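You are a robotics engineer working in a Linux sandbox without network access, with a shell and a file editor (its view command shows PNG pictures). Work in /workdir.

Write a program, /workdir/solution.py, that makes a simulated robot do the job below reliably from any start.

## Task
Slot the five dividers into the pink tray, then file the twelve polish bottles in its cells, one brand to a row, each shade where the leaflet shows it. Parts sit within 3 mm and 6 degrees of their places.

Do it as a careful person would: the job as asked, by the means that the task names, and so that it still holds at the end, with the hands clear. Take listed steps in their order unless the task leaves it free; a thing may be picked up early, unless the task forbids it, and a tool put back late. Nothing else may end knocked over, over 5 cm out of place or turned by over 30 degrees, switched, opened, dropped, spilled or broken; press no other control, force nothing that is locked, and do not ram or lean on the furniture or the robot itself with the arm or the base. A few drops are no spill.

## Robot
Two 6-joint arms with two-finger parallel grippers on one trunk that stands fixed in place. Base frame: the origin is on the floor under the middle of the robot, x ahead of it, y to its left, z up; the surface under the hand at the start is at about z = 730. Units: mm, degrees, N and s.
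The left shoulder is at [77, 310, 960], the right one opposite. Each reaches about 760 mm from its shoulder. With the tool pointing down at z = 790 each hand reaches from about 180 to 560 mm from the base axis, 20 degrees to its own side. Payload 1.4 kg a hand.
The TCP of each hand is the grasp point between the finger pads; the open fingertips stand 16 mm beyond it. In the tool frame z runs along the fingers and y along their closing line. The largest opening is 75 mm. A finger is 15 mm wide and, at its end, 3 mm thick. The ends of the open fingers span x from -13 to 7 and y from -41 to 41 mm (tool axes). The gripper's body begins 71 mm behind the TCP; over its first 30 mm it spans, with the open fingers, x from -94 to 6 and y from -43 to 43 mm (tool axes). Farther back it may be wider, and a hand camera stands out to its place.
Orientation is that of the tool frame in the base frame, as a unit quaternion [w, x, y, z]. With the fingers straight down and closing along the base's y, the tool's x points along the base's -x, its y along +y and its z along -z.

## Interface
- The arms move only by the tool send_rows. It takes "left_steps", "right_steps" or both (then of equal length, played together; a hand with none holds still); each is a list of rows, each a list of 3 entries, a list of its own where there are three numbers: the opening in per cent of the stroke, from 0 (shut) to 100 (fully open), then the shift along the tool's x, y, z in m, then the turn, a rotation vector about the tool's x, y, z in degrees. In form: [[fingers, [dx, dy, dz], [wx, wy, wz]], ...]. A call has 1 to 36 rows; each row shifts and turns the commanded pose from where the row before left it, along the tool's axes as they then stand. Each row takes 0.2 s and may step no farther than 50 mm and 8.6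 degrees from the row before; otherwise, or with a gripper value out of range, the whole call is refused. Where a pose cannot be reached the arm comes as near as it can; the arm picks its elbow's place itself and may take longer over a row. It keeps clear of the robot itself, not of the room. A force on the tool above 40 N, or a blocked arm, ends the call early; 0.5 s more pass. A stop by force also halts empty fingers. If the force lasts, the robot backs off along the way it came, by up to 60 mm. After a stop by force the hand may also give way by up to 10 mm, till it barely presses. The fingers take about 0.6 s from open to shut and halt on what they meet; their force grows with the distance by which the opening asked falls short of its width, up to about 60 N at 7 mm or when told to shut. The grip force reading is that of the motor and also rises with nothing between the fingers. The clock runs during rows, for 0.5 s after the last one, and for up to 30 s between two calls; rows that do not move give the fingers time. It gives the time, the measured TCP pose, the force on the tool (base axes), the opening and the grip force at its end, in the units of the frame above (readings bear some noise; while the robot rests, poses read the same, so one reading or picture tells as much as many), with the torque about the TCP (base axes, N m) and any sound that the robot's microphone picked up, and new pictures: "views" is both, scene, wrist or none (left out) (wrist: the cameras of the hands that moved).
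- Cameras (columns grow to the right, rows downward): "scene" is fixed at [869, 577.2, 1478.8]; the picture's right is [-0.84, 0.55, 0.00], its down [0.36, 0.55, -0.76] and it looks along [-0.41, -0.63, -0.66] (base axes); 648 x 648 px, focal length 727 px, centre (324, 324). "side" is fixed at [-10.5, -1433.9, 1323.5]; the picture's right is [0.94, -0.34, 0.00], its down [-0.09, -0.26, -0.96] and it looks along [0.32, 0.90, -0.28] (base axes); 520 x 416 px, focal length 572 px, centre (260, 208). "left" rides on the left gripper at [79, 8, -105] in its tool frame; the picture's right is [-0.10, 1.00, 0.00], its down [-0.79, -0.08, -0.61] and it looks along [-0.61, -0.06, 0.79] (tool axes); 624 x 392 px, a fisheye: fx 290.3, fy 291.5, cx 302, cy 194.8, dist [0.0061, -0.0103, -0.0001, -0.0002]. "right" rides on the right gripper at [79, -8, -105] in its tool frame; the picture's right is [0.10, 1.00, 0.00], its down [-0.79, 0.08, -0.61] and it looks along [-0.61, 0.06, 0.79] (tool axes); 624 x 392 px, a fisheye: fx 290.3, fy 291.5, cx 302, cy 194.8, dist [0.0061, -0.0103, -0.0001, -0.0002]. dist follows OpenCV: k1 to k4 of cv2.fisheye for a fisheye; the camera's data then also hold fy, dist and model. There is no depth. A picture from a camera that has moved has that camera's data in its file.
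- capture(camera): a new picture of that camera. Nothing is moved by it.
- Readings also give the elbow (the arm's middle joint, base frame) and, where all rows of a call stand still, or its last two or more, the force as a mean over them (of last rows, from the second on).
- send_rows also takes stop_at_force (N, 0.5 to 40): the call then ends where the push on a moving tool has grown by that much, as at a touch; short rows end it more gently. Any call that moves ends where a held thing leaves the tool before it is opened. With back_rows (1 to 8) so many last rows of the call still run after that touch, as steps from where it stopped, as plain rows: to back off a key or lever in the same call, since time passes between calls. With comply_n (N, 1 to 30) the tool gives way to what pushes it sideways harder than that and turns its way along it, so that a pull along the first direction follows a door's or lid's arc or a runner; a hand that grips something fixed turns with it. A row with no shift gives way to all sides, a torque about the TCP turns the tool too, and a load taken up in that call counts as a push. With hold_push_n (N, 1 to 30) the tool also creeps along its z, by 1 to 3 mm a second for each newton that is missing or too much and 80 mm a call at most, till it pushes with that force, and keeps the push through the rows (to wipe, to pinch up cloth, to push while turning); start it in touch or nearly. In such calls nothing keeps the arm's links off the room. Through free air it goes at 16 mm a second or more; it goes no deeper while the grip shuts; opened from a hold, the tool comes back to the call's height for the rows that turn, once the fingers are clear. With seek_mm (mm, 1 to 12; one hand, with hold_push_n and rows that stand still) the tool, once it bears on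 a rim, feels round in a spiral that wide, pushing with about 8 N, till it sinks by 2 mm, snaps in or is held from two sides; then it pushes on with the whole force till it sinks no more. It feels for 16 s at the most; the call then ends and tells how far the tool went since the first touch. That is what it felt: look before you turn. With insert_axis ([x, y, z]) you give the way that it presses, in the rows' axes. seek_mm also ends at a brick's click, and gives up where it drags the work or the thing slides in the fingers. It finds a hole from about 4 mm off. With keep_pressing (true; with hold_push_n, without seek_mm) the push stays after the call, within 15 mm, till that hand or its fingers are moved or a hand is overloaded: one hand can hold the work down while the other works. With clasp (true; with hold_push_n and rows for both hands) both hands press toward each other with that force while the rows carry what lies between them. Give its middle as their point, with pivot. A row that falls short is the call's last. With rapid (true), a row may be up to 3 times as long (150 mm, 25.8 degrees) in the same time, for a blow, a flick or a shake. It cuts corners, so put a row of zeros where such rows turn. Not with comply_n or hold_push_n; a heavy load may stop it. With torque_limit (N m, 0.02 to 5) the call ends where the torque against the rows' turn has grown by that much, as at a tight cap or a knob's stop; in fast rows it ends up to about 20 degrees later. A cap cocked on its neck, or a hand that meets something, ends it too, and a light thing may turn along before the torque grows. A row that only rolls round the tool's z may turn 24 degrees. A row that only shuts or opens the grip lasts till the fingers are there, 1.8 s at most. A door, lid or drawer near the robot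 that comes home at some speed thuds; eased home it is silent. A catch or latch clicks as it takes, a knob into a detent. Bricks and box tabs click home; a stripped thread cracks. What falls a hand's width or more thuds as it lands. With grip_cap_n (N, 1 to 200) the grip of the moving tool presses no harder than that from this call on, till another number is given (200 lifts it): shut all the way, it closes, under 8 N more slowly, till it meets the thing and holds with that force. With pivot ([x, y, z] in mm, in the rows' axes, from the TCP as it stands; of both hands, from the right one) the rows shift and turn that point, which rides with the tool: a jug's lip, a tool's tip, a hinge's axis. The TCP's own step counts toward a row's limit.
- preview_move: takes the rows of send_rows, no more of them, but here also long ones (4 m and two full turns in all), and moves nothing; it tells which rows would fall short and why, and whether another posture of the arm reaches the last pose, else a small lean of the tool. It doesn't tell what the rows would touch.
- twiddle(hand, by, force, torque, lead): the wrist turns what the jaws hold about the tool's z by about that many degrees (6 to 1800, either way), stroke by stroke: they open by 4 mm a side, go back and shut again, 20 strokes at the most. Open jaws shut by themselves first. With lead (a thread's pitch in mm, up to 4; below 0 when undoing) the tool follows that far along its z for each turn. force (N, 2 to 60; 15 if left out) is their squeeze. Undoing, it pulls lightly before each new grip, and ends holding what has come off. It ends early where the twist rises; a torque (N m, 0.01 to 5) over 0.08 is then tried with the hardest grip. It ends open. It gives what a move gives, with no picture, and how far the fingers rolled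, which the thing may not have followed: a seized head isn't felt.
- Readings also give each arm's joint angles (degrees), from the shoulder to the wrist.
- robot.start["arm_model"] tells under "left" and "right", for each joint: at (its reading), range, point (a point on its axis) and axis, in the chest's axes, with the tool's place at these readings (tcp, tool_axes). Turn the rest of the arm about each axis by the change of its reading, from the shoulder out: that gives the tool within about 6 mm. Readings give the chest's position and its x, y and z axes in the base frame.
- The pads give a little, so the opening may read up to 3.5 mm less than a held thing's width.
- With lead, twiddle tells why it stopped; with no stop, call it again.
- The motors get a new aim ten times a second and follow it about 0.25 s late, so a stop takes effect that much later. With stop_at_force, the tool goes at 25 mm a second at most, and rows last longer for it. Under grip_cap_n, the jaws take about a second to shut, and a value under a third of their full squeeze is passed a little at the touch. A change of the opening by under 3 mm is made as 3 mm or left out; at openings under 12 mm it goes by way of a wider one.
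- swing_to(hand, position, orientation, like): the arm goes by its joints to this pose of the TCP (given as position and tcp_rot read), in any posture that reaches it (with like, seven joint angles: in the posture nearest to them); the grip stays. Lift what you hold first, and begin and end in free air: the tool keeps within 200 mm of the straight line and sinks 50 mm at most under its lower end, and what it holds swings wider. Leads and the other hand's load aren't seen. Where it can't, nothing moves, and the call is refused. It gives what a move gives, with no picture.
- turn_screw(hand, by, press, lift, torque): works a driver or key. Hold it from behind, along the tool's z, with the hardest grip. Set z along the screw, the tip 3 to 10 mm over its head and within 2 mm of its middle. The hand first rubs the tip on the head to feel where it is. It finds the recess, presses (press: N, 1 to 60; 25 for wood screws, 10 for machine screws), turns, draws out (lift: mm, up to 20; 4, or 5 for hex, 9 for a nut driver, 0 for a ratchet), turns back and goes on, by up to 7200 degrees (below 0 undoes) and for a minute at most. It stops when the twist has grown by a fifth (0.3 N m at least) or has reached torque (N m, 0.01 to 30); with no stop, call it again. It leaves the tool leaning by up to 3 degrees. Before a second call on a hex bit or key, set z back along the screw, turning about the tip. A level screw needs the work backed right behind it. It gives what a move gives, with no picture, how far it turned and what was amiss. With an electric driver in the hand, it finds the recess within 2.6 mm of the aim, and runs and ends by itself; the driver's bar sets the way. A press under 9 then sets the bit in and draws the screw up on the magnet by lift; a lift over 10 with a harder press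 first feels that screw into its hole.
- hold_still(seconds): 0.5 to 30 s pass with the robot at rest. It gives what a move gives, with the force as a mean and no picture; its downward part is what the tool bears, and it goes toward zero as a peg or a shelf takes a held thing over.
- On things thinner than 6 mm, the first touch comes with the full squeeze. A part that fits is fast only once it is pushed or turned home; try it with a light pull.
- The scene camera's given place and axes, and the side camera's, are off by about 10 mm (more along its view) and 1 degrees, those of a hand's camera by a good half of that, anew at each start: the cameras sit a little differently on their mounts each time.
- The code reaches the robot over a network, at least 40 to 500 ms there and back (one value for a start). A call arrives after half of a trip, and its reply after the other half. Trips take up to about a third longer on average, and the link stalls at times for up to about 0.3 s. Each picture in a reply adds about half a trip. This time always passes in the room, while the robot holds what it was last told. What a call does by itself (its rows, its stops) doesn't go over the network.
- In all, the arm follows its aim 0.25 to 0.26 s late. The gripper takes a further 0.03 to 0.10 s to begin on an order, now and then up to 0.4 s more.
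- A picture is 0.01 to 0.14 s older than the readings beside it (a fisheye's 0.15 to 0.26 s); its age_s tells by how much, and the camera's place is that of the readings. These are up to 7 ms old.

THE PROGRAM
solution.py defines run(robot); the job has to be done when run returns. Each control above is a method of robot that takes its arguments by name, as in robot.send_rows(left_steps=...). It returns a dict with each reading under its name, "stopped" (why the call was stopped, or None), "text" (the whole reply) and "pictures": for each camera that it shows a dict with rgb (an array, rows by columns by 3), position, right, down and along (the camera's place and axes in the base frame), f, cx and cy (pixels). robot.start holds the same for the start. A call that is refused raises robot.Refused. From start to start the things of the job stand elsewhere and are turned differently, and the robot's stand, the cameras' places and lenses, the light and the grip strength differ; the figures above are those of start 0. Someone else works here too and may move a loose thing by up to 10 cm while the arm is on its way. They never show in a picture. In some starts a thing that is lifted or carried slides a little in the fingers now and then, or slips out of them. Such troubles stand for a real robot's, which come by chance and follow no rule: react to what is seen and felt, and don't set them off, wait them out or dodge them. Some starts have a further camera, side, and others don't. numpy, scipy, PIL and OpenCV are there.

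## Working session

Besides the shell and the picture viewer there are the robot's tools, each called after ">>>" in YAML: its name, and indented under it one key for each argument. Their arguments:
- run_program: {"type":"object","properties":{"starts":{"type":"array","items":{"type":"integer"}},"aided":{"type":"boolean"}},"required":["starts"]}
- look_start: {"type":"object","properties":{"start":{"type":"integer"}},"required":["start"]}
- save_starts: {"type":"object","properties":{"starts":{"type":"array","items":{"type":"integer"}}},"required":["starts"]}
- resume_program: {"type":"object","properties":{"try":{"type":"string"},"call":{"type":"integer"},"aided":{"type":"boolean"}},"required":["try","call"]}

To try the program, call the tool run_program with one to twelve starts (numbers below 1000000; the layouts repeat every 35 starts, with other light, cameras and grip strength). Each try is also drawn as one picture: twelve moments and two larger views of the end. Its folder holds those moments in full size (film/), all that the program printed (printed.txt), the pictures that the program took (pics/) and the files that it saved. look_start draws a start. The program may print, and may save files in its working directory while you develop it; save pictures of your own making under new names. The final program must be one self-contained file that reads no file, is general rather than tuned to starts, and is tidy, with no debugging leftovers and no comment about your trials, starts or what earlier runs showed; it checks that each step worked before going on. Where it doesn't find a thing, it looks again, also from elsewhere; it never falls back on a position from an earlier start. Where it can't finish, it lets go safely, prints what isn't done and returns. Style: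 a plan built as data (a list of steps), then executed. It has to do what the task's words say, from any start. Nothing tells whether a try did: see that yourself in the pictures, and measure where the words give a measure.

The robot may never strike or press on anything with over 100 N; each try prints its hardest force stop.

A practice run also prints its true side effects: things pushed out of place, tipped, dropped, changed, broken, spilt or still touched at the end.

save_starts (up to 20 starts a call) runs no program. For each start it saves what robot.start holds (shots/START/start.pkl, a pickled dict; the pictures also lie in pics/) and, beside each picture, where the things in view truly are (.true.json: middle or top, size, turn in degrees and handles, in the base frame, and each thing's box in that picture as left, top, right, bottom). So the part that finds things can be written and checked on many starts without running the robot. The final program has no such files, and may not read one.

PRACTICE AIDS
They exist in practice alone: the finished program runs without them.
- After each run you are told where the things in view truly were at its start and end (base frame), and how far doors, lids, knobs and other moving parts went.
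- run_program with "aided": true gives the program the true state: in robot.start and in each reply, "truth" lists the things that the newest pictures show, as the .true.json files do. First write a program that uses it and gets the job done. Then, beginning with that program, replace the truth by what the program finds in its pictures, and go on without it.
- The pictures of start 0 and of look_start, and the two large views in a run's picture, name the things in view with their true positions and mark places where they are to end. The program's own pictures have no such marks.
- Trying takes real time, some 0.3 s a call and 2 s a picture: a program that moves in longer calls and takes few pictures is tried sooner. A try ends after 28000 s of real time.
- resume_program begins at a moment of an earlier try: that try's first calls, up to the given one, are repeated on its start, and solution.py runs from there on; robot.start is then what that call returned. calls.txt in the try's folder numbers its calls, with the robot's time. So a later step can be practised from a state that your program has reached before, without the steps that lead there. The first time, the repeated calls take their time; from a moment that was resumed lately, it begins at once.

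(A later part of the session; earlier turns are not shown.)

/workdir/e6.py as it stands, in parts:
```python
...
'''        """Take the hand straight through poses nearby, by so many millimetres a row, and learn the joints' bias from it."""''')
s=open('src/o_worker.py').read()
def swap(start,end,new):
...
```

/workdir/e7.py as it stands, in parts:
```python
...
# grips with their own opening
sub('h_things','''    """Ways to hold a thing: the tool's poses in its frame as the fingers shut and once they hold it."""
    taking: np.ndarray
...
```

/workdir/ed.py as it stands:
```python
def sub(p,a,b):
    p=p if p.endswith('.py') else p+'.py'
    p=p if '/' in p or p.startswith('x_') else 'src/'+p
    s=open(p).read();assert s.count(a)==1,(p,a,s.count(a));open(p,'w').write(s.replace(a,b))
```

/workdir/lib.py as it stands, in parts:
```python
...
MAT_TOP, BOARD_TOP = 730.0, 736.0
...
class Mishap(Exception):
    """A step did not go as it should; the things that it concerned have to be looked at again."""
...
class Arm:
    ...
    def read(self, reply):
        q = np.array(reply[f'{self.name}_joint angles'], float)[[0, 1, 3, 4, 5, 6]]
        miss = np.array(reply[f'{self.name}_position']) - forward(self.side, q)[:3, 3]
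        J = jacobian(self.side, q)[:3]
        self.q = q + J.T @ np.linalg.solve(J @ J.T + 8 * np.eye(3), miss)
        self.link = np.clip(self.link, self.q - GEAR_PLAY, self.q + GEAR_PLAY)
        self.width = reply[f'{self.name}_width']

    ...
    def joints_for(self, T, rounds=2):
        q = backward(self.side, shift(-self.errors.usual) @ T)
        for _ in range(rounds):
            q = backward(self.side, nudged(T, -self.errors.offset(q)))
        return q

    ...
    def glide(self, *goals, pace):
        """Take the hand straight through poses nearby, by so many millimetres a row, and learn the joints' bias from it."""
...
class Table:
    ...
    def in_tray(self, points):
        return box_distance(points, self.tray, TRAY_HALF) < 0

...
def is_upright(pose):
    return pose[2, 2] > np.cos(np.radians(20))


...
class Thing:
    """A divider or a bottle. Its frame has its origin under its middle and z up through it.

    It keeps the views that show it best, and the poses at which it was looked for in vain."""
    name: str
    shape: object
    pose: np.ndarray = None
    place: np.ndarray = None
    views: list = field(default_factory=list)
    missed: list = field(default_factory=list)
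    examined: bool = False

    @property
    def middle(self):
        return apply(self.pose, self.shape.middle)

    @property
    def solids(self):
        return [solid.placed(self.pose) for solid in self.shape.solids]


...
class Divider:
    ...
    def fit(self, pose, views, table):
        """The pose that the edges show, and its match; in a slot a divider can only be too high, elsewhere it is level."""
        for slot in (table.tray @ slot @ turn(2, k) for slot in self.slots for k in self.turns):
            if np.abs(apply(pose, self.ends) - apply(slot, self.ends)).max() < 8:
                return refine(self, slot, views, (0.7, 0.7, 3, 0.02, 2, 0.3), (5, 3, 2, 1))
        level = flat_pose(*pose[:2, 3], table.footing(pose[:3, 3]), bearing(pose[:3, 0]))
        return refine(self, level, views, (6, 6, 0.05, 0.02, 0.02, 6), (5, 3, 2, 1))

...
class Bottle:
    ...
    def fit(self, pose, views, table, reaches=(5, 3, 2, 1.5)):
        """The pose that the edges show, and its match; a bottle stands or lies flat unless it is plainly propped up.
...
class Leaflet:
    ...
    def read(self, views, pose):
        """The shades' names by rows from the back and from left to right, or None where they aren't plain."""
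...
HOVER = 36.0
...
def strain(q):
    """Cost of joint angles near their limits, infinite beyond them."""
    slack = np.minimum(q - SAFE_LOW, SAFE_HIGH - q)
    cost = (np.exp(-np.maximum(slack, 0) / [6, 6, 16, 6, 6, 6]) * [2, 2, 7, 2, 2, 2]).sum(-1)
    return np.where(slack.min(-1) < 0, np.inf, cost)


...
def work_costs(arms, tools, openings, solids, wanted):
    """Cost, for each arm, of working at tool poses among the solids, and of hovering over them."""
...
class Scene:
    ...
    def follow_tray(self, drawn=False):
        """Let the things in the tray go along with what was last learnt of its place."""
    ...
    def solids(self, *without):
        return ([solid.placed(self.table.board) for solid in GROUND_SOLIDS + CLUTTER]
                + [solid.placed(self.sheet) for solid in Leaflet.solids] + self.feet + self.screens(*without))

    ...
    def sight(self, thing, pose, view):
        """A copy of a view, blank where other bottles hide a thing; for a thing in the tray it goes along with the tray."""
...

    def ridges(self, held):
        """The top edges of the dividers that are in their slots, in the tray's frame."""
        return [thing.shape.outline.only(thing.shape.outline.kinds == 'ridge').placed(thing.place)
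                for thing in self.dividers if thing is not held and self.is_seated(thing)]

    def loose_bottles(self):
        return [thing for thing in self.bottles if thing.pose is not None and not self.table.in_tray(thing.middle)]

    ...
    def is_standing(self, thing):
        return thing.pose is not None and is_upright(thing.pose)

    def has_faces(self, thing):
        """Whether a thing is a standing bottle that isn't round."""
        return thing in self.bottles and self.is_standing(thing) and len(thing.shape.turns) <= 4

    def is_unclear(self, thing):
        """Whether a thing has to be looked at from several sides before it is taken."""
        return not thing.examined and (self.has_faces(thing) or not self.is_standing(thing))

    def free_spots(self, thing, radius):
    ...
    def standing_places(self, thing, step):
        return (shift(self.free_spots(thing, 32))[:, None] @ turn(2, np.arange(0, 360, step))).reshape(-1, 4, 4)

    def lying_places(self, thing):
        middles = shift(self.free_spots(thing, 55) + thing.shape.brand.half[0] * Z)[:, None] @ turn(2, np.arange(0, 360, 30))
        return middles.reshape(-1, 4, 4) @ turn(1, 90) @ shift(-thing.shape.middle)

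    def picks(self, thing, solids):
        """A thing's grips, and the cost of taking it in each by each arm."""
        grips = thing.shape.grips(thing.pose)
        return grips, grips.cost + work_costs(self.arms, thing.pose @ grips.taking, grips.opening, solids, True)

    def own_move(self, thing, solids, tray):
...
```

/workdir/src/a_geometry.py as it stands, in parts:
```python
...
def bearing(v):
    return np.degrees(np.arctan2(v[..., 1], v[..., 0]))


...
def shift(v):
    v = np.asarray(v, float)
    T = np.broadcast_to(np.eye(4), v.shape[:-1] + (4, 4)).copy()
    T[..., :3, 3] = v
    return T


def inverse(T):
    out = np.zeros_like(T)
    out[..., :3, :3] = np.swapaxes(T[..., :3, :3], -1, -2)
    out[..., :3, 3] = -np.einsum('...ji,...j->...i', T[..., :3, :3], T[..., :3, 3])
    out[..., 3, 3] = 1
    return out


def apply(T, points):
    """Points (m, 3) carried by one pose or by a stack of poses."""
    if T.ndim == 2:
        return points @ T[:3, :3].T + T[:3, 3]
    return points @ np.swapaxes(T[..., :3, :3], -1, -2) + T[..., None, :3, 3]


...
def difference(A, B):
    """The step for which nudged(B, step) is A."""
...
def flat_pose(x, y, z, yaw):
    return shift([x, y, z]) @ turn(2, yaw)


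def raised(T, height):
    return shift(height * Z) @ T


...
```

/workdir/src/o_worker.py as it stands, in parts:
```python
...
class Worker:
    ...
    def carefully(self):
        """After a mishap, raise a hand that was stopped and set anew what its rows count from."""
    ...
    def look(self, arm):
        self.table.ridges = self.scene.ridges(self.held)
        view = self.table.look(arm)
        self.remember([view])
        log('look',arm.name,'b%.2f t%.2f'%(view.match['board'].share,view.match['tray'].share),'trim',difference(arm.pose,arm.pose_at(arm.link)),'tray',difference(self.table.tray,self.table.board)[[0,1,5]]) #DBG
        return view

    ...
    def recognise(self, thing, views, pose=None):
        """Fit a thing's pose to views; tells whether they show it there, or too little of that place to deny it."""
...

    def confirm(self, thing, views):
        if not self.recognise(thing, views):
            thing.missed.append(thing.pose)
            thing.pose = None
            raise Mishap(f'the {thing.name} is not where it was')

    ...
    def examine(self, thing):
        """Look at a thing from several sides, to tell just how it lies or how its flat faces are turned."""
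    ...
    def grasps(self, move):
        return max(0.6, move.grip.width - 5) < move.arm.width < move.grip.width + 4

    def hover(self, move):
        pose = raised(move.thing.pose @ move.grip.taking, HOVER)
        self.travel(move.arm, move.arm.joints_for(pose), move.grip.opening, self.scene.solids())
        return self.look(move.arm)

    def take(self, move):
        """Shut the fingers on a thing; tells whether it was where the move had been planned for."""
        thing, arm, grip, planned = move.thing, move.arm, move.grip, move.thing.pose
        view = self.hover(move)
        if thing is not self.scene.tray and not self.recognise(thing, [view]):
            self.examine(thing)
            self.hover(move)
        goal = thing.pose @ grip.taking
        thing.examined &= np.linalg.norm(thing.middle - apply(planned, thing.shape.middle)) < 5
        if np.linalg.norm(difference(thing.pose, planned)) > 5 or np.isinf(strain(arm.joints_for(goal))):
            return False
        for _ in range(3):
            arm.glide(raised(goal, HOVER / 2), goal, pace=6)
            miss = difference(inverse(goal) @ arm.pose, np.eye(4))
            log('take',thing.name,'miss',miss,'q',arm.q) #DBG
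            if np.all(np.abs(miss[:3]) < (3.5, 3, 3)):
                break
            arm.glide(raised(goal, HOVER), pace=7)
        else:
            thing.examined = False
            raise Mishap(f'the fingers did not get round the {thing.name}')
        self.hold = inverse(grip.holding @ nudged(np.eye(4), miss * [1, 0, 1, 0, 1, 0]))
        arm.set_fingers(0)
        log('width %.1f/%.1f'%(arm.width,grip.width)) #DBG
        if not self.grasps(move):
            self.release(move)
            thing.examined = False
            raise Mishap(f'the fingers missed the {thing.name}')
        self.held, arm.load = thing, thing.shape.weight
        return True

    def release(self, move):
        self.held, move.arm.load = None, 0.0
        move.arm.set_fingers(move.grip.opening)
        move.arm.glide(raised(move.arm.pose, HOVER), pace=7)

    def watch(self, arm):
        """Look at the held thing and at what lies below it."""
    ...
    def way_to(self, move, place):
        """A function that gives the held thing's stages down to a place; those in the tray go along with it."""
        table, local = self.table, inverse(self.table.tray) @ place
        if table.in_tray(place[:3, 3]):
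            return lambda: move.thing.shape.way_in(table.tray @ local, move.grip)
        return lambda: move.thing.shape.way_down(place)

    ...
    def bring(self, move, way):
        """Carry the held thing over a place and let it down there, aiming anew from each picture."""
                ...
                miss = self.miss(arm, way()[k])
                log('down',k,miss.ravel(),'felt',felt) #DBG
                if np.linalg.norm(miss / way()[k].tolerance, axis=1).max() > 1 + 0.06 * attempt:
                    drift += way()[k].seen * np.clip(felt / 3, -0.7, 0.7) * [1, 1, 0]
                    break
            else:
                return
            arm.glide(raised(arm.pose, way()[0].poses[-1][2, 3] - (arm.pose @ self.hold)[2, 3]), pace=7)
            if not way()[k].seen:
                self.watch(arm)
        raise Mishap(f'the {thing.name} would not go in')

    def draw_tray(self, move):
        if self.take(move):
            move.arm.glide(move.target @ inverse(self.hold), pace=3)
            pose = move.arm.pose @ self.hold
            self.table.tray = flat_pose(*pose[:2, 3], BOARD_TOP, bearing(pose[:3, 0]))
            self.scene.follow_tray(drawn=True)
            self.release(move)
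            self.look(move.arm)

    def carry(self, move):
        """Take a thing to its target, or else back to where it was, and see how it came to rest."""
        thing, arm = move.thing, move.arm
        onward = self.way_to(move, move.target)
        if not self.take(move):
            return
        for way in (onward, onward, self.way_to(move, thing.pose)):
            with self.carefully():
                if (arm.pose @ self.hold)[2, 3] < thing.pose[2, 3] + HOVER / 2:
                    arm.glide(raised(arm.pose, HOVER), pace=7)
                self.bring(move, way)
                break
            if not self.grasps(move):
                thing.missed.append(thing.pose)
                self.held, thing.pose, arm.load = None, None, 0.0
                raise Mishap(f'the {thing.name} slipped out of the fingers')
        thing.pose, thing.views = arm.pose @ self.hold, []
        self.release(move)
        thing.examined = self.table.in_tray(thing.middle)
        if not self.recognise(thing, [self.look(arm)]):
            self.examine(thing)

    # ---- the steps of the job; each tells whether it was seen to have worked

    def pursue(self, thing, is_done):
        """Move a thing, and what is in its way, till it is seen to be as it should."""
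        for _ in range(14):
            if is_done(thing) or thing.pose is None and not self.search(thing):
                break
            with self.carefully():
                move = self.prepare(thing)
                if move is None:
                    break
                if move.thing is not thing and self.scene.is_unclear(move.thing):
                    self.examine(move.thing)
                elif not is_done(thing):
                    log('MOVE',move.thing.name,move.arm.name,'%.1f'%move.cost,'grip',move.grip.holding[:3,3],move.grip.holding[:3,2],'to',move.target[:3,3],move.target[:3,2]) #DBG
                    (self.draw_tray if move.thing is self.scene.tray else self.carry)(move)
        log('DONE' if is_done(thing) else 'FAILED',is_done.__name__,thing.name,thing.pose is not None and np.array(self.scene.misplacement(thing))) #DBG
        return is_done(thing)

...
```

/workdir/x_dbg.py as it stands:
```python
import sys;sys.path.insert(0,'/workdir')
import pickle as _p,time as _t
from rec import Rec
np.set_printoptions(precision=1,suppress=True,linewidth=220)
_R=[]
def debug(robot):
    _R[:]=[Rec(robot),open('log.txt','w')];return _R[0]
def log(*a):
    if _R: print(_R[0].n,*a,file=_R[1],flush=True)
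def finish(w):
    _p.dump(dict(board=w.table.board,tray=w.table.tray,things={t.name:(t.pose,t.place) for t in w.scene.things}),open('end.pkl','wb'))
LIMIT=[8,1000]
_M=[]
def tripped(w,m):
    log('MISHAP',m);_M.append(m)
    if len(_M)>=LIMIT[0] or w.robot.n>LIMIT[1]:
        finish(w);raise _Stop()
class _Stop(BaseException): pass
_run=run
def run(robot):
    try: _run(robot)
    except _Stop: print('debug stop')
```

```bash
cd /workdir && cat src/b_view.py src/x_dbg.py; cat lg; cat ed.py; grep -n "^def \|^class " src/a_geometry.py src/c_board.py src/d_hand.py src/g_solids.py src/k_leaflet.py
```

```text
# ------------------------------------------------------------------ views

CAMERA_AXES = ('right', 'down', 'along')


class View:
    """One picture with its lens and its camera's pose."""

    def __init__(self, picture):
        self.rgb = np.ascontiguousarray(picture['rgb'])
        self.pose = frame(picture['position'], *(picture[k] for k in CAMERA_AXES))
        self.focal = np.array([picture['f'], picture.get('fy', picture['f'])])
        self.centre = np.array([picture['cx'], picture['cy']])
        self.dist = picture['dist'] if picture.get('model') == 'fisheye' else None
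        self.gain = np.ones(3, np.float32)
        self.clear = np.zeros(self.rgb.shape[:2], np.uint8)
        self.clear[2:-2, 2:-2] = 1
        if self.dist is not None:
            rows, columns = np.ogrid[:self.rgb.shape[0], :self.rgb.shape[1]]
            self.clear[np.hypot(columns - self.centre[0], rows - self.centre[1]) > 1.05 * self.focal[0]] = 0

    @property
    def eye(self):
        return self.pose[:3, 3]

    def project(self, points, pose=None):
        pose = self.pose if pose is None else pose
        d = (points - pose[:3, 3]) @ pose[:3, :3]
        if self.dist is None:
            scale = 1 / np.maximum(d[..., 2], 1e-3)
        else:
            r = np.maximum(np.hypot(d[..., 0], d[..., 1]), 1e-9)
            angle = np.minimum(np.arctan2(r, d[..., 2]), 1.6)
            a2, k = angle * angle, self.dist
            scale = angle * (1 + a2 * (k[0] + a2 * (k[1] + a2 * (k[2] + a2 * k[3])))) / r
        return self.centre + self.focal * d[..., :2] * scale[..., None]

    def lookup(self, image, pixels, mode=cv2.INTER_LINEAR):
        """Values of an image of this view's size at pixels (..., 2); zero outside it."""
        flat = pixels.reshape(-1, 2).astype(np.float32)
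        count = len(flat)
        padded = np.zeros((max(1, -(-count // 1024)) * 1024, 2), np.float32)
        padded[:count] = flat
        values = cv2.remap(image, padded.reshape(-1, 1024, 2), None, mode)
        return values.reshape((-1,) + image.shape[2:])[:count].reshape(pixels.shape[:-1] + image.shape[2:])

    def colours(self, pixels):
        return self.lookup(self.rgb, pixels).astype(np.float32) * self.gain

    def shows(self, pixels):
        return self.lookup(self.clear, pixels, cv2.INTER_NEAREST) > 0

    def blank(self, bodies):
        """Mark the parts of the picture that convex bodies cover."""
        covered = np.zeros_like(self.clear)
        for points in bodies:
            cv2.fillConvexPoly(covered, cv2.convexHull(self.project(points).round().astype(np.int32)), 1)
        self.clear = self.clear * (cv2.dilate(covered, np.ones((3, 3), np.uint8)) == 0)

    def scale_at(self, point):
        """Pixels per millimetre at a point."""
        return self.focal[0] / np.linalg.norm(point - self.eye, axis=-1)


@dataclass
class Outline:
    """Points on a model's edges, the edges' directions, and the side on which the model lies."""
    points: np.ndarray
    along: np.ndarray
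    inward: np.ndarray
    kinds: np.ndarray

    @staticmethod
    def line(a, b, inward, kind, spacing=4.0, trim=2.0):
        a, b = np.asarray(a, float), np.asarray(b, float)
        length = np.linalg.norm(b - a)
        at = np.linspace(trim, length - trim, max(2, int(length / spacing)))[:, None]
        along = np.tile((b - a) / length, (len(at), 1))
        return Outline(a + at * along, along, np.tile(np.asarray(inward, float), (len(at), 1)), np.full(len(at), kind))

    @staticmethod
    def join(parts):
        return Outline(*(np.concatenate([getattr(p, k) for p in parts]) for k in ('points', 'along', 'inward', 'kinds')))

    def placed(self, T):
        return Outline(apply(T, self.points), self.along @ T[:3, :3].T, self.inward @ T[:3, :3].T, self.kinds)

    def only(self, keep):
        return Outline(self.points[keep], self.along[keep], self.inward[keep], self.kinds[keep])


class Profiles:
    """Colours on short lines across an outline, at half-pixel steps from outside to inside."""
    PAD = 8

    def __init__(self, view, outline, reach):
        self.pixels = view.project(outline.points)
        tangent = unit(view.project(outline.points + 0.1 * outline.along) - self.pixels)
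        self.normals = np.stack([-tangent[:, 1], tangent[:, 0]], 1)
        inward = view.project(outline.points + 0.1 * outline.inward) - self.pixels
        self.normals *= np.where((inward * self.normals).sum(1) < 0, -1, 1)[:, None]
        steps = int(np.ceil(2 * reach)) + self.PAD
        offsets = np.arange(-steps, steps + 1) / 2
        self.lines = self.pixels[:, None] + offsets[None, :, None] * self.normals[:, None]
        self.colours = view.colours(self.lines)
        self.offsets = offsets[self.PAD:-self.PAD]
        shown = view.shows(self.lines)
        self.shown = self.at(shown, -4) & self.at(shown, 4)

    def at(self, values, half_pixels):
        """Values along the lines, taken that much farther inside than each candidate offset."""
        return values[:, self.PAD + half_pixels:values.shape[1] - self.PAD + half_pixels]

    def rise(self, values, half_pixels=2):
        return self.at(values, half_pixels) - self.at(values, -half_pixels)

    def white_ridge(self, widths):
        """How plainly a white band, on each line so many pixels wide, has its middle at each offset."""
        white, widths = self.colours.min(-1), np.clip(np.round(0.9 * widths), 2, 6).astype(int)
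        score = np.zeros((len(white), len(self.offsets)))
        for half in np.unique(widths):
            rising = self.at(white, 2 - half) - self.at(white, -2 - half)
            falling = self.at(white, half - 2) - self.at(white, half + 2)
            score[widths == half] = np.sqrt(np.maximum(rising, 0) * np.maximum(falling, 0))[widths == half]
        return score * self.at(white > 0.75 * self.colours.max(-1), 0)

    def best(self, score, least):
        """Which lines hold an edge, and the pixel at which each has it."""
        score = score * self.shown
        peak = score.argmax(1)
        top = score.max(1, keepdims=True)
        near = np.abs(np.arange(score.shape[1]) - peak[:, None]) <= 5
        weight = np.maximum(score - 0.6 * top, 0) * near
        offset = (weight * self.offsets).sum(1) / np.maximum(weight.sum(1), 1e-9)
        found = (top[:, 0] > least) & (peak > 0) & (peak < score.shape[1] - 1)
        return found, self.pixels + offset[:, None] * self.normals


def solve(residuals, x, prior, softness, noise=1.0, rounds=4):
    """Robust Gauss-Newton fit of x, which a prior (an information matrix) draws toward zero.

    Returns x, its information matrix and the residuals that are left."""
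    x = np.array(x, float)
    for _ in range(rounds):
        r = residuals(x)
        J = np.stack([(residuals(x + step) - r) / 0.01 for step in 0.01 * np.eye(len(x))], 1)
        weight = 1 / (1 + (r / softness) ** 2) / noise ** 2
        information = J.T @ (J * weight[:, None]) + prior
        x -= np.linalg.solve(information, J.T @ (weight * r) + prior @ x)
    return x, information, residuals(x)


def loose(*deviations):
    """Information matrix of independent values with these standard deviations."""
    return np.diag(1 / np.square(np.hstack(deviations).astype(float)))
#!/bin/bash
# lg run from to : compact log
awk -v a=${2:-0} -v b=${3:-99999} '$1>=a && $1<=b' runs/$1/log.txt | grep -v ' found ' | sed -E 's/ +/ /g; s/\[ /[/g; s/ \]/]/g; s/-0\.([] ])/0\1/g; s/\.([] ])/\1/g'
def sub(p,a,b):
    p=p if p.endswith('.py') else p+'.py'
    p=p if '/' in p or p.startswith('x_') else 'src/'+p
    s=open(p).read();assert s.count(a)==1,(p,a,s.count(a));open(p,'w').write(s.replace(a,b))
src/a_geometry.py:16:def unit(v):
src/a_geometry.py:21:def wrap(angle, period=360.0):
src/a_geometry.py:25:def heading(angle):
src/a_geometry.py:31:def bearing(v):
src/a_geometry.py:35:def turn(axis, angle):
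src/a_geometry.py:47:def shift(v):
src/a_geometry.py:54:def inverse(T):
src/a_geometry.py:62:def apply(T, points):
src/a_geometry.py:69:def cross_matrix(v):
src/a_geometry.py:73:def nudged(T, step):
src/a_geometry.py:83:def lever(offset):
src/a_geometry.py:90:def difference(A, B):
src/a_geometry.py:99:def frame(origin, x, y, z):
src/a_geometry.py:106:def flat_pose(x, y, z, yaw):
src/a_geometry.py:110:def raised(T, height):
src/a_geometry.py:114:def grid(*axes):
src/a_geometry.py:128:def shoulder(side):
src/a_geometry.py:132:def links(side, q):
src/a_geometry.py:145:def forward(side, q):
src/a_geometry.py:149:def jacobian(side, q):
src/a_geometry.py:157:def backward(side, T):
src/a_geometry.py:176:def hand_pose(point, azimuth, tilt=0.0, roll=0.0):
src/c_board.py:12:class Match:
src/c_board.py:22:def tints(colours):
src/c_board.py:28:def is_pink(colours):
src/c_board.py:33:def is_wood(colours):
src/c_board.py:38:def is_mat(colours):
src/c_board.py:43:def corner(half, k, z):
src/c_board.py:47:def facing(half, eye):
src/c_board.py:51:def board_outline(board, eye):
src/c_board.py:58:def tray_outline(tray, eye):
src/c_board.py:74:def match_board_edges(view, outline, reach):
src/c_board.py:88:def slid(pose, step):
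src/c_board.py:93:def fit_view(view, board, tray, ridges, prior, reaches):
src/d_hand.py:8:def on_finger(points, finger, width):
src/d_hand.py:13:def finger_outline(width):
src/d_hand.py:23:def fit_mount(views, nominal):
src/d_hand.py:44:def hide_hand(view, tool, width):
src/d_hand.py:54:def finger_balls():
src/d_hand.py:72:def carried(T, balls):
src/d_hand.py:78:def hand_balls(side, width):
src/g_solids.py:5:class Solid:
src/g_solids.py:32:def clearance(balls, solids, enough=60.0):
src/g_solids.py:43:def block(low, high):
src/k_leaflet.py:4:class Leaflet:cat: src/x_dbg.py: No such file or directory
```

```bash
cd /workdir && cat x_dbg.py build.py; cat t56.py; cat t90.py; cat t100.py; cat t99.py; ls runs | tail -12; ls cache | head -50; df -h . | tail -1
```

```text
import sys;sys.path.insert(0,'/workdir')
import pickle as _p,time as _t
from rec import Rec
np.set_printoptions(precision=1,suppress=True,linewidth=220)
_R=[]
def debug(robot):
    _R[:]=[Rec(robot),open('log.txt','w')];return _R[0]
def log(*a):
    if _R: print(_R[0].n,*a,file=_R[1],flush=True)
def finish(w):
    _p.dump(dict(board=w.table.board,tray=w.table.tray,things={t.name:(t.pose,t.place) for t in w.scene.things}),open('end.pkl','wb'))
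LIMIT=[8,1000]
_M=[]
def tripped(w,m):
    log('MISHAP',m);_M.append(m)
    if len(_M)>=LIMIT[0] or w.robot.n>LIMIT[1]:
        finish(w);raise _Stop()
class _Stop(BaseException): pass
_run=run
def run(robot):
    try: _run(robot)
    except _Stop: print('debug stop')
import glob,sys
src='\n\n'.join(open(f).read() for f in sorted(glob.glob('/workdir/src/*.py')))
dbg=src+'\n\n'+open('/workdir/x_dbg.py').read()
open('/workdir/lib.py','w').write(dbg)
if sys.argv[1:]==['final']: out=''.join(l for l in src.splitlines(True) if '#DBG' not in l)
else: out=dbg+('\n\n'+open(sys.argv[1]).read() if sys.argv[1:] else '')
open('/workdir/solution.py','w').write(out)
import pickle,sys,time
from lib import *
np.set_printoptions(precision=0,suppress=True,linewidth=200)
def world(s):
    tb,A,lf,order,F,D=pickle.load(open(f'cache/world{s}.pkl','rb'))
    for a in A: a.errors.usual=np.median([r[1] for r in a.errors.records],0)[:3];a.trim=np.eye(4)
    sc=Scene(tb,A,lf,order)
    for t,p in zip(sc.dividers,D): t.pose=p;t.name='div'
    for t in sc.bottles: t.pose=F[t.name]
    sc.note_feet()
    return sc
if __name__=='__main__':
  for s in map(int,sys.argv[1:]):
    sc=world(s);out=[];t0=time.time();n=0
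    for t,done in [(t,sc.is_seated) for t in sc.dividers]+[(t,sc.is_standing) for t in sc.bottles if not sc.is_standing(t)]+[(t,sc.is_seated) for t in sc.bottles]:
        if done(t): continue
        o=[]
        for k in range(8):
            m=sc.next_move(t)
            if m is None: o.append('NONE'+('' if is_upright(t.pose) else 'L'));break
            a=m.arm;u=m.thing;a.link=rest_joints(a);q0=a.joints_for(raised(u.pose@m.grip.taking,HOVER))
            r=route(a,q0,m.grip.opening,sc.solids());a.link=q0
            if u is sc.tray: r2=1;o.append('pull%.0f/%.0f'%tuple(difference(m.target,sc.home)[[0,5]]));sc.table.tray=m.target;sc.follow_tray(True)
            else: r2=route(a,a.joints_for(raised(m.target,54)@m.grip.holding),0,sc.solids(u),[carried(inverse(m.grip.holding),x.balls()) for x in u.shape.solids])
            o.append('%s%s%.0f%s%s'%('' if u is t else '['+u.name+']',m.arm.name[0],m.cost,('e%.0f'%a.joints_for(m.target@m.grip.holding)[2] if t.name=='div' else '')+('' if r else '!R1'),'' if r2 else '!R2'));u.pose=m.target;n+=1
            if done(t): break
        t.pose=sc.table.tray@t.place if done==sc.is_seated else t.pose
        if len(o)>1 or m is None or m.cost>(4 if t.name=='div' else 12) or '!' in o[0]: out.append(t.name+':'+','.join(o))
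    print(s,n,'%.0fs'%(time.time()-t0),' '.join(out),flush=True)
import snap,sys,numpy as np,pickle
from lib import *
w=snap.load(sys.argv[1],int(sys.argv[2]));sc=w.scene;t=[t for t in sc.things if t.name==sys.argv[3]][0]
print(t.pose,[a.errors.usual for a in w.arms]);print(sc.sheet)
for o in sc.things: print(o.name,o.middle if o.pose is not None else None,end='; ')
print()
for nm,sol in (('all',sc.solids(t)),('no bottles',sc.solids(t,*sc.bottles)),('ground',sc.solids(t)[:2]),('none',[])):
    g,p=sc.picks(t,sol);print(nm,np.isfinite(p).sum(1),p.min(1))
print(sc.next_move(t))
import sys
from vw import *
np.set_printoptions(precision=1,suppress=True,linewidth=220)
run,name=sys.argv[1:3];ns=[int(a) for a in sys.argv[3:]];R={r['n']:r for r in load(run)};b=BOTTLES[name];ims=[]
p=R[ns[0]]['things'][name]
for n in ns:
    r=R[n];v=view(r);best=None
    for yaw in range(-30,31,10):
      for dx,dy in ((0,0),(4,0),(-4,0),(0,4),(0,-4)):
        about=flat_pose(*(apply(p,24*Z)[:2]+[dx,dy]),745.5,bearing(p[:3,2])+yaw);rest=about@turn(1,91)@shift(-24*Z)
        f=refine(b,rest,[v],(6,6,.05,.02,.02,8),(5,3,2,1.5),about)
        if best is None or f[1].share>best[1].share: best=f
    q=best[0];print(n,r['arm'],apply(q,24*Z),'%.0f'%bearing(q[:3,2]),'%.2f'%best[1].share,'eye',v.eye)
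    c=v.project(apply(q,b.middle)).astype(int);h=65;x0,y0=np.clip(c[0]-h,0,624-2*h),np.clip(c[1]-h,0,392-2*h)
    o=b.outline(apply(inverse(q),v.eye),2);pts,px,nr,e=b.match_edges(v,q,3)
    ims+=[draw(v,[(apply(q,o.points),(0,255,0)),(px,(0,0,255))],4,(x0,y0,x0+2*h,y0+2*h))]
save(ims,3)
"""examine groups and in-tray looks against truth"""
import sys,re,glob
from vw import *
np.set_printoptions(precision=0,suppress=True,linewidth=220)
class TB(Table):
    def __init__(s,r): s.board,s.tray=r['board'],r['t1']
for run in sys.argv[1:]:
    R={r['n']:r for r in load(run)};H=dict(pickle.load(open(f'cache/truth_{run}.pkl','rb')))
    T0=[t for t in H[min(H)] if 'divider' in t['name']];r0=[r for r in R.values() if r['things']][0]
    off=np.mean([r0['things'][k][:2,3] for k in r0['things'] if 'divider' in k],0)-np.mean([t['centre'][:2] for t in T0],0)
    for l in open(f'runs/{run}/log.txt'):
        w=l.split()
        if len(w)>2 and w[1]=='recognise' and w[2] in BOTTLES and int(w[0]) in R:
            n=int(w[0]);r=R[n];p=r['things'][w[2]];b=BOTTLES[w[2]]
            if 'examine' not in r['by'] or p is None or is_upright(p): continue
            V=[view(R[k]) for k in sorted(k for k in R if k<=n)[-3:]];tb=TB(r)
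            a=b.fit(p,V,tb);g=b.fit(find_near(b,apply(p,24*Z),V,tb),V,tb)
            t=min([t for t in H[n] if 'bottle' in t['name']],key=lambda t:np.linalg.norm(t['centre'][:2]+off-apply(p,b.middle)[:2]))
            def e(f): return '%s %.0f/%.0f %.2f'%(apply(f[0],b.middle)-t['centre']-np.r_[off,0],wrap(bearing(f[0][:3,2])-t['yaw'],90),np.degrees(np.arccos(f[0][2,2])),f[1].share)
            print(run[9:],n,w[2],t['tilt'],'| fit',e(a),'| near',e(g),'%.2f'%likeness(b,g[0][None],V)[0])
024_start26
024_start4
024_start5
024_start8
025_start17
025_start26
026_start0
026_start1
026_start12
026_start19
026_start5
026_start8
P.pkl
held.pkl
leaf.pkl
moves.pkl
re_024_start0.pkl
re_024_start17.pkl
re_024_start26.pkl
re_024_start4.pkl
re_024_start8.pkl
rec_024_start0.pkl
rec_024_start17.pkl
rec_024_start26.pkl
rec_024_start4.pkl
rec_024_start8.pkl
route0.pkl
sess.pkl
snap_026_start1_149.pkl
sv0.pkl
sv1.pkl
sv10.pkl
sv11.pkl
sv12.pkl
sv13.pkl
sv14.pkl
sv16.pkl
sv17.pkl
sv19.pkl
sv2.pkl
sv20.pkl
sv21.pkl
sv23.pkl
sv25.pkl
sv26.pkl
sv27.pkl
sv29.pkl
sv3.pkl
sv30.pkl
sv32.pkl
sv33.pkl
sv34.pkl
sv4.pkl
sv5.pkl
sv6.pkl
sv7.pkl
sv8.pkl
sv9.pkl
t96.pkl
truth_026_start0.pkl
truth_026_start1.pkl
truth_026_start12.pkl
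/dev/vda        252G  6.6G   75G   9% /
```

```bash
cd /workdir && cp -r src src_bak7 && sed -n 69,125p src/a_geometry.py && cat > e8.py <<'EOF'
from ed import sub
W='o_worker'
sub(W,'''    def confirm(self, thing, views):
        if not self.recognise(thing, views):
''','''    def confirm(self, thing, views):
        if not (self.recognise(thing, views) or self.recognise(thing, self.scene.reconciled(thing, views))):
''')
sub(W,'''    def take(self, move):
        """Shut the fingers on a thing; tells whether it was where the move had been planned for."""
        thing, arm, grip, planned = move.thing, move.arm, move.grip, move.thing.pose
        view = self.hover(move)
        if thing is not self.scene.tray and not self.recognise(thing, [view]):
            self.examine(thing)
            self.hover(move)
        goal = thing.pose @ grip.taking
        thing.examined &= np.linalg.norm(thing.middle - apply(planned, thing.shape.middle)) < 5
        if np.linalg.norm(difference(thing.pose, planned)) > 5 or np.isinf(strain(arm.joints_for(goal))):
            return False
        for _ in range(3):
''','''    def approach(self, move):
        """Bring the hand over a thing; tells whether it is where the move had been planned for."""
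        thing, planned = move.thing, move.thing.pose

        def is_as_planned():
            return np.linalg.norm(difference(thing.pose, planned)) < 5

        view = self.hover(move)
        if thing is self.scene.tray or self.recognise(thing, [view]):
            thing.examined &= is_as_planned() or not is_upright(thing.pose)
        else:
            self.examine(thing)
            if is_as_planned():
                self.hover(move)
        return is_as_planned() and np.isfinite(strain(move.arm.joints_for(thing.pose @ move.grip.taking)))

    def take(self, move):
        thing, arm, grip = move.thing, move.arm, move.grip
        goal = thing.pose @ grip.taking
        thing.tried.append(goal)
        thing.examined = False
        for _ in range(3):
''')
sub(W,'''            thing.examined = False
            raise Mishap(f'the fingers did not get round''','''            raise Mishap(f'the fingers did not get round''')
sub(W,'''            thing.examined = False
            raise Mishap(f'the fingers missed the {thing.name}')
        self.held, arm.load = thing, thing.shape.weight
        return True
''','''            raise Mishap(f'the fingers missed the {thing.name}')
        self.held, arm.load = thing, thing.shape.weight
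''')
sub(W,'''            if not way()[k].seen:
                self.watch(arm)
        raise''','''            if felt[2] > 8 and way()[k].seen:
                break
            if not way()[k].seen:
                self.watch(arm)
        raise''')
a=open('src/o_worker.py').read()
i,j=a.index('    def draw_tray'),a.index('    # ---- the steps of the job')
a=a[:i]+'''    def draw_tray(self, move):
        self.take(move)
        move.arm.glide(move.target @ inverse(self.hold), pace=3)
        pose = move.arm.pose @ self.hold
        self.table.tray = flat_pose(*pose[:2, 3], BOARD_TOP, bearing(pose[:3, 0]))
        self.scene.follow_tray(drawn=True)
        self.release(move)
        self.look(move.arm)

    def carry(self, move):
        """Take a thing to its target, or else put it down to be taken anew, and see how it came to rest."""
        thing, arm = move.thing, move.arm
        way = self.way_to(move, move.target)
        self.take(move)
        for attempt in range(4):
            if attempt >= 2:
                way = self.way_to(move, self.scene.refuge(move))
            with self.carefully():
                if (arm.pose @ self.hold)[2, 3] < thing.pose[2, 3] + HOVER / 2:
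                    arm.glide(raised(arm.pose, HOVER), pace=7)
                self.bring(move, way)
                break
            if not self.grasps(move):
                thing.missed.append(thing.pose)
                self.held, thing.pose, arm.load = None, None, 0.0
                raise Mishap(f'the {thing.name} slipped out of the fingers')
        else:
            with suppress(Mishap):
                arm.glide(raised(arm.pose, BOARD_TOP - (arm.pose @ self.hold)[2, 3]), pace=3)
        thing.pose, thing.views = arm.pose @ self.hold, []
        thing.tried.append(arm.pose)
        self.release(move)
        if not self.recognise(thing, [self.look(arm)]):
            self.examine(thing)

'''+a[j:]
open('src/o_worker.py','w').write(a)
sub(W,'''                    (self.draw_tray if move.thing is self.scene.tray else self.carry)(move)
''','''                    if self.approach(move):
                        (self.draw_tray if move.thing is self.scene.tray else self.carry)(move)
''')
sub('h_things','''    It keeps the views that show it best, and the poses at which it was looked for in vain."""''','''    It keeps the views that show it best, the poses at which it was looked for in vain, and those of the hands that had it."""''')
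sub('h_things','''    examined: bool''','''    tried: list = field(default_factory=list)
    examined: bool''')
S='n_scene'
sub(S,'''    def ridges(self, held):''','''    def reconciled(self, thing, views):
        """Copies of views, shifted to agree on where a thing is; far from the board's corners they are placed less well."""
        spots = [thing.shape.fit(thing.pose, [self.sight(thing, thing.pose, view)], self.table)[0][:3, 3] for view in views]
        views = [copy.copy(view) for view in views]
        for view, spot in zip(views, spots):
            view.pose = shift(np.mean(spots, 0) - spot) @ view.pose
        return views

    def ridges(self, held):''')
sub(S,'''        """Whether a thing is a standing bottle that isn't round."""
        return thing in self.bottles and self.is_standing(thing) and len(thing.shape.turns) <= 4
''','''        """Whether a thing is a bottle that stands in the open and isn't round."""
        return thing in self.loose_bottles() and self.is_standing(thing) and len(thing.shape.turns) <= 4
''')
sub(S,'''        return not thing.examined and (self.has_faces(thing) or not self.is_standing(thing))
''','''        if thing is self.tray or thing.examined:
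            return False
        return self.has_faces(thing) or not self.is_standing(thing) or self.table.in_tray(thing.middle)
''')
sub(S,'''        """A thing's grips, and the cost of taking it in each by each arm."""
        grips = thing.shape.grips(thing.pose)
        return grips, grips.cost + work_costs(self.arms, thing.pose @ grips.taking, grips.opening, solids, True)
''','''        """A thing's grips, and the cost of taking it in each by each arm; what was tried before comes dearer."""
        grips = thing.shape.grips(thing.pose)
        tools = thing.pose @ grips.taking
        again = sum(3 * np.exp(-np.linalg.norm(difference(tools, tool), axis=-1) / 20) for tool in thing.tried)
        return grips, grips.cost + again + work_costs(self.arms, tools, grips.opening, solids, True)

    def refuge(self, move):
        """Where a held thing that didn't get to its target can be put down: a bottle on a free spot, else where it was."""
        thing, grip = move.thing, move.grip
        if thing in self.bottles:
            places = self.standing_places(thing, 30) if is_upright(move.target) else self.lying_places(thing)
            costs = work_costs([move.arm], places @ grip.holding, grip.opening, self.solids(thing), True)[0]
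            if np.isfinite(costs).any():
                return places[costs.argmin()]
        return thing.pose
''')
EOF
python3 e8.py && python3 build.py && cat vw.py && cat snap.py
```

```text
def cross_matrix(v):
    return np.cross(np.eye(3), np.asarray(v, float)[..., None, :])


def nudged(T, step):
    """T shifted (mm) and turned about its own origin (degrees), in the outer frame's axes."""
    step = np.asarray(step, float)
    angle = np.radians(np.linalg.norm(step[..., 3:], axis=-1))[..., None, None]
    K = cross_matrix(unit(step[..., 3:]))
    out = shift(T[..., :3, 3] + step[..., :3])
    out[..., :3, :3] = (np.eye(3) + np.sin(angle) * K + (1 - np.cos(angle)) * K @ K) @ T[..., :3, :3]
    return out


def lever(offset):
    """Matrix that tells a step of a rigid body as the step of its point at this offset."""
    L = np.broadcast_to(np.eye(6), offset.shape[:-1] + (6, 6)).copy()
    L[..., :3, 3:] = -np.radians(cross_matrix(offset))
    return L


def difference(A, B):
    """The step for which nudged(B, step) is A."""
    R = A[:3, :3] @ B[:3, :3].T
    v = np.array([R[2, 1] - R[1, 2], R[0, 2] - R[2, 0], R[1, 0] - R[0, 1]]) / 2
    angle = np.arctan2(np.linalg.norm(v), (np.trace(R) - 1) / 2)
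    w = unit(v) * angle if angle < 3 else cv2.Rodrigues(R)[0].ravel()
    return np.r_[A[:3, 3] - B[:3, 3], np.degrees(w)]


def frame(origin, x, y, z):
    T = shift(origin)
    u, _, vt = np.linalg.svd(np.stack([x, y, z], 1))
    T[:3, :3] = u @ vt
    return T


def flat_pose(x, y, z, yaw):
    return shift([x, y, z]) @ turn(2, yaw)


def raised(T, height):
    return shift(height * Z) @ T


def grid(*axes):
    return np.stack(np.meshgrid(*axes, indexing='ij'), -1).reshape(-1, len(axes)).astype(float)


# -------------------------------------------------------------- kinematics

SIDES = {'left': -1, 'right': 1}
JOINT_LOW = np.array([-148.0, -88, 2, -88, 2, -118])
JOINT_HIGH = np.array([173.0, 118, 175, 88, 178, 118])
UPPER_ARM, FOREARM, WRIST_LINK = 264.0, np.array([245.0, 0, 60]), 74.0
WRIST_TO_TOOL = shift([-44.0, 0, -166.3]) @ turn(1, 180)
STRAIGHT_ELBOW = np.degrees(np.arctan2(FOREARM[2], FOREARM[0]))
import pickle,cv2
from lib import *
def load(run): return pickle.load(open(f'/workdir/cache/views_{run}.pkl','rb'))
def view(r):
    p=dict(rgb=cv2.imdecode(r['png'],1),position=r['pose'][:3,3],right=r['pose'][:3,0],down=r['pose'][:3,1],along=r['pose'][:3,2],f=r['focal'][0],fy=r['focal'][1],cx=r['centre'][0],cy=r['centre'][1],dist=r['dist'],model='fisheye')
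    v=View(p);v.gain=r['gain'];v.tool=r['tool'];v.tray=r['t1'];hide_hand(v,v.tool,r['width']);return v
def draw(v,sets,z=2,box=None):
    im=cv2.resize(np.clip(v.rgb*v.gain,0,255).astype(np.uint8),None,fx=z,fy=z,interpolation=cv2.INTER_CUBIC)
    for P,c in sets:
        for u in (v.project(P) if P.shape[-1]==3 else P): cv2.circle(im,tuple(int(round(k)) for k in ((u+.5)*z-.5)*16),max(12,int(5*z)),c,-1,cv2.LINE_AA,4)
    return im if box is None else im[box[1]*z:box[3]*z,box[0]*z:box[2]*z]
def save(ims,cols=2,f='v/a.png'):
    h=max(i.shape[0] for i in ims);w=max(i.shape[1] for i in ims);rows=-(-len(ims)//cols);o=np.zeros((rows*h,cols*w,3),np.uint8)
    for k,i in enumerate(ims): o[k//cols*h:k//cols*h+i.shape[0],k%cols*w:k%cols*w+i.shape[1]]=i
    cv2.imwrite(f,o[...,::-1])
"""snap.py RUN n...: pickle the worker as it is when call n+1 is about to be made; load(RUN,n) gives it in the current lib"""
import sys,pickle,rp,copy,io
class P(pickle.Pickler):
    def persistent_id(s,o):
        if isinstance(o,rp.Fake): return 'robot'
        if type(o).__name__=='Bottle': return 'B'+[k for k,v in s.L.BOTTLES.items() if v is o][0]
        if type(o).__name__=='Divider': return 'LONG' if o.length>140 else 'SHORT'
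class U(pickle.Unpickler):
    def find_class(s,m,n): return super().find_class('lib' if m=='own' else m,n)
    def persistent_load(s,p):
        import lib
        return None if p=='robot' else getattr(lib,p) if p in('LONG','SHORT') else lib.BOTTLES[p[1:]]
def load(run,n): return U(open(f'/workdir/cache/snap_{run}_{n}.pkl','rb')).load()
if __name__=='__main__':
    run=sys.argv[1];ns=[int(a) for a in sys.argv[2:]];L=rp.own(run);L.tripped=lambda *a:None;L.print=lambda *a:None;W=[]
    ini=L.Worker.__init__
    def init(s,r): ini(s,r);W.append(s)
    L.Worker.__init__=init;ga=rp.Fake.__getattr__
    def g(s,name):
        f=ga(s,name)
        def call(**kw):
            if s.n in ns:
                p=P(open(f'cache/snap_{run}_{s.n}.pkl','wb'));p.L=L;p.dump(W[0])
            return f(**kw)
        return call
    rp.Fake.__getattr__=g
    rp.replay(run,max(ns),L,True)
```

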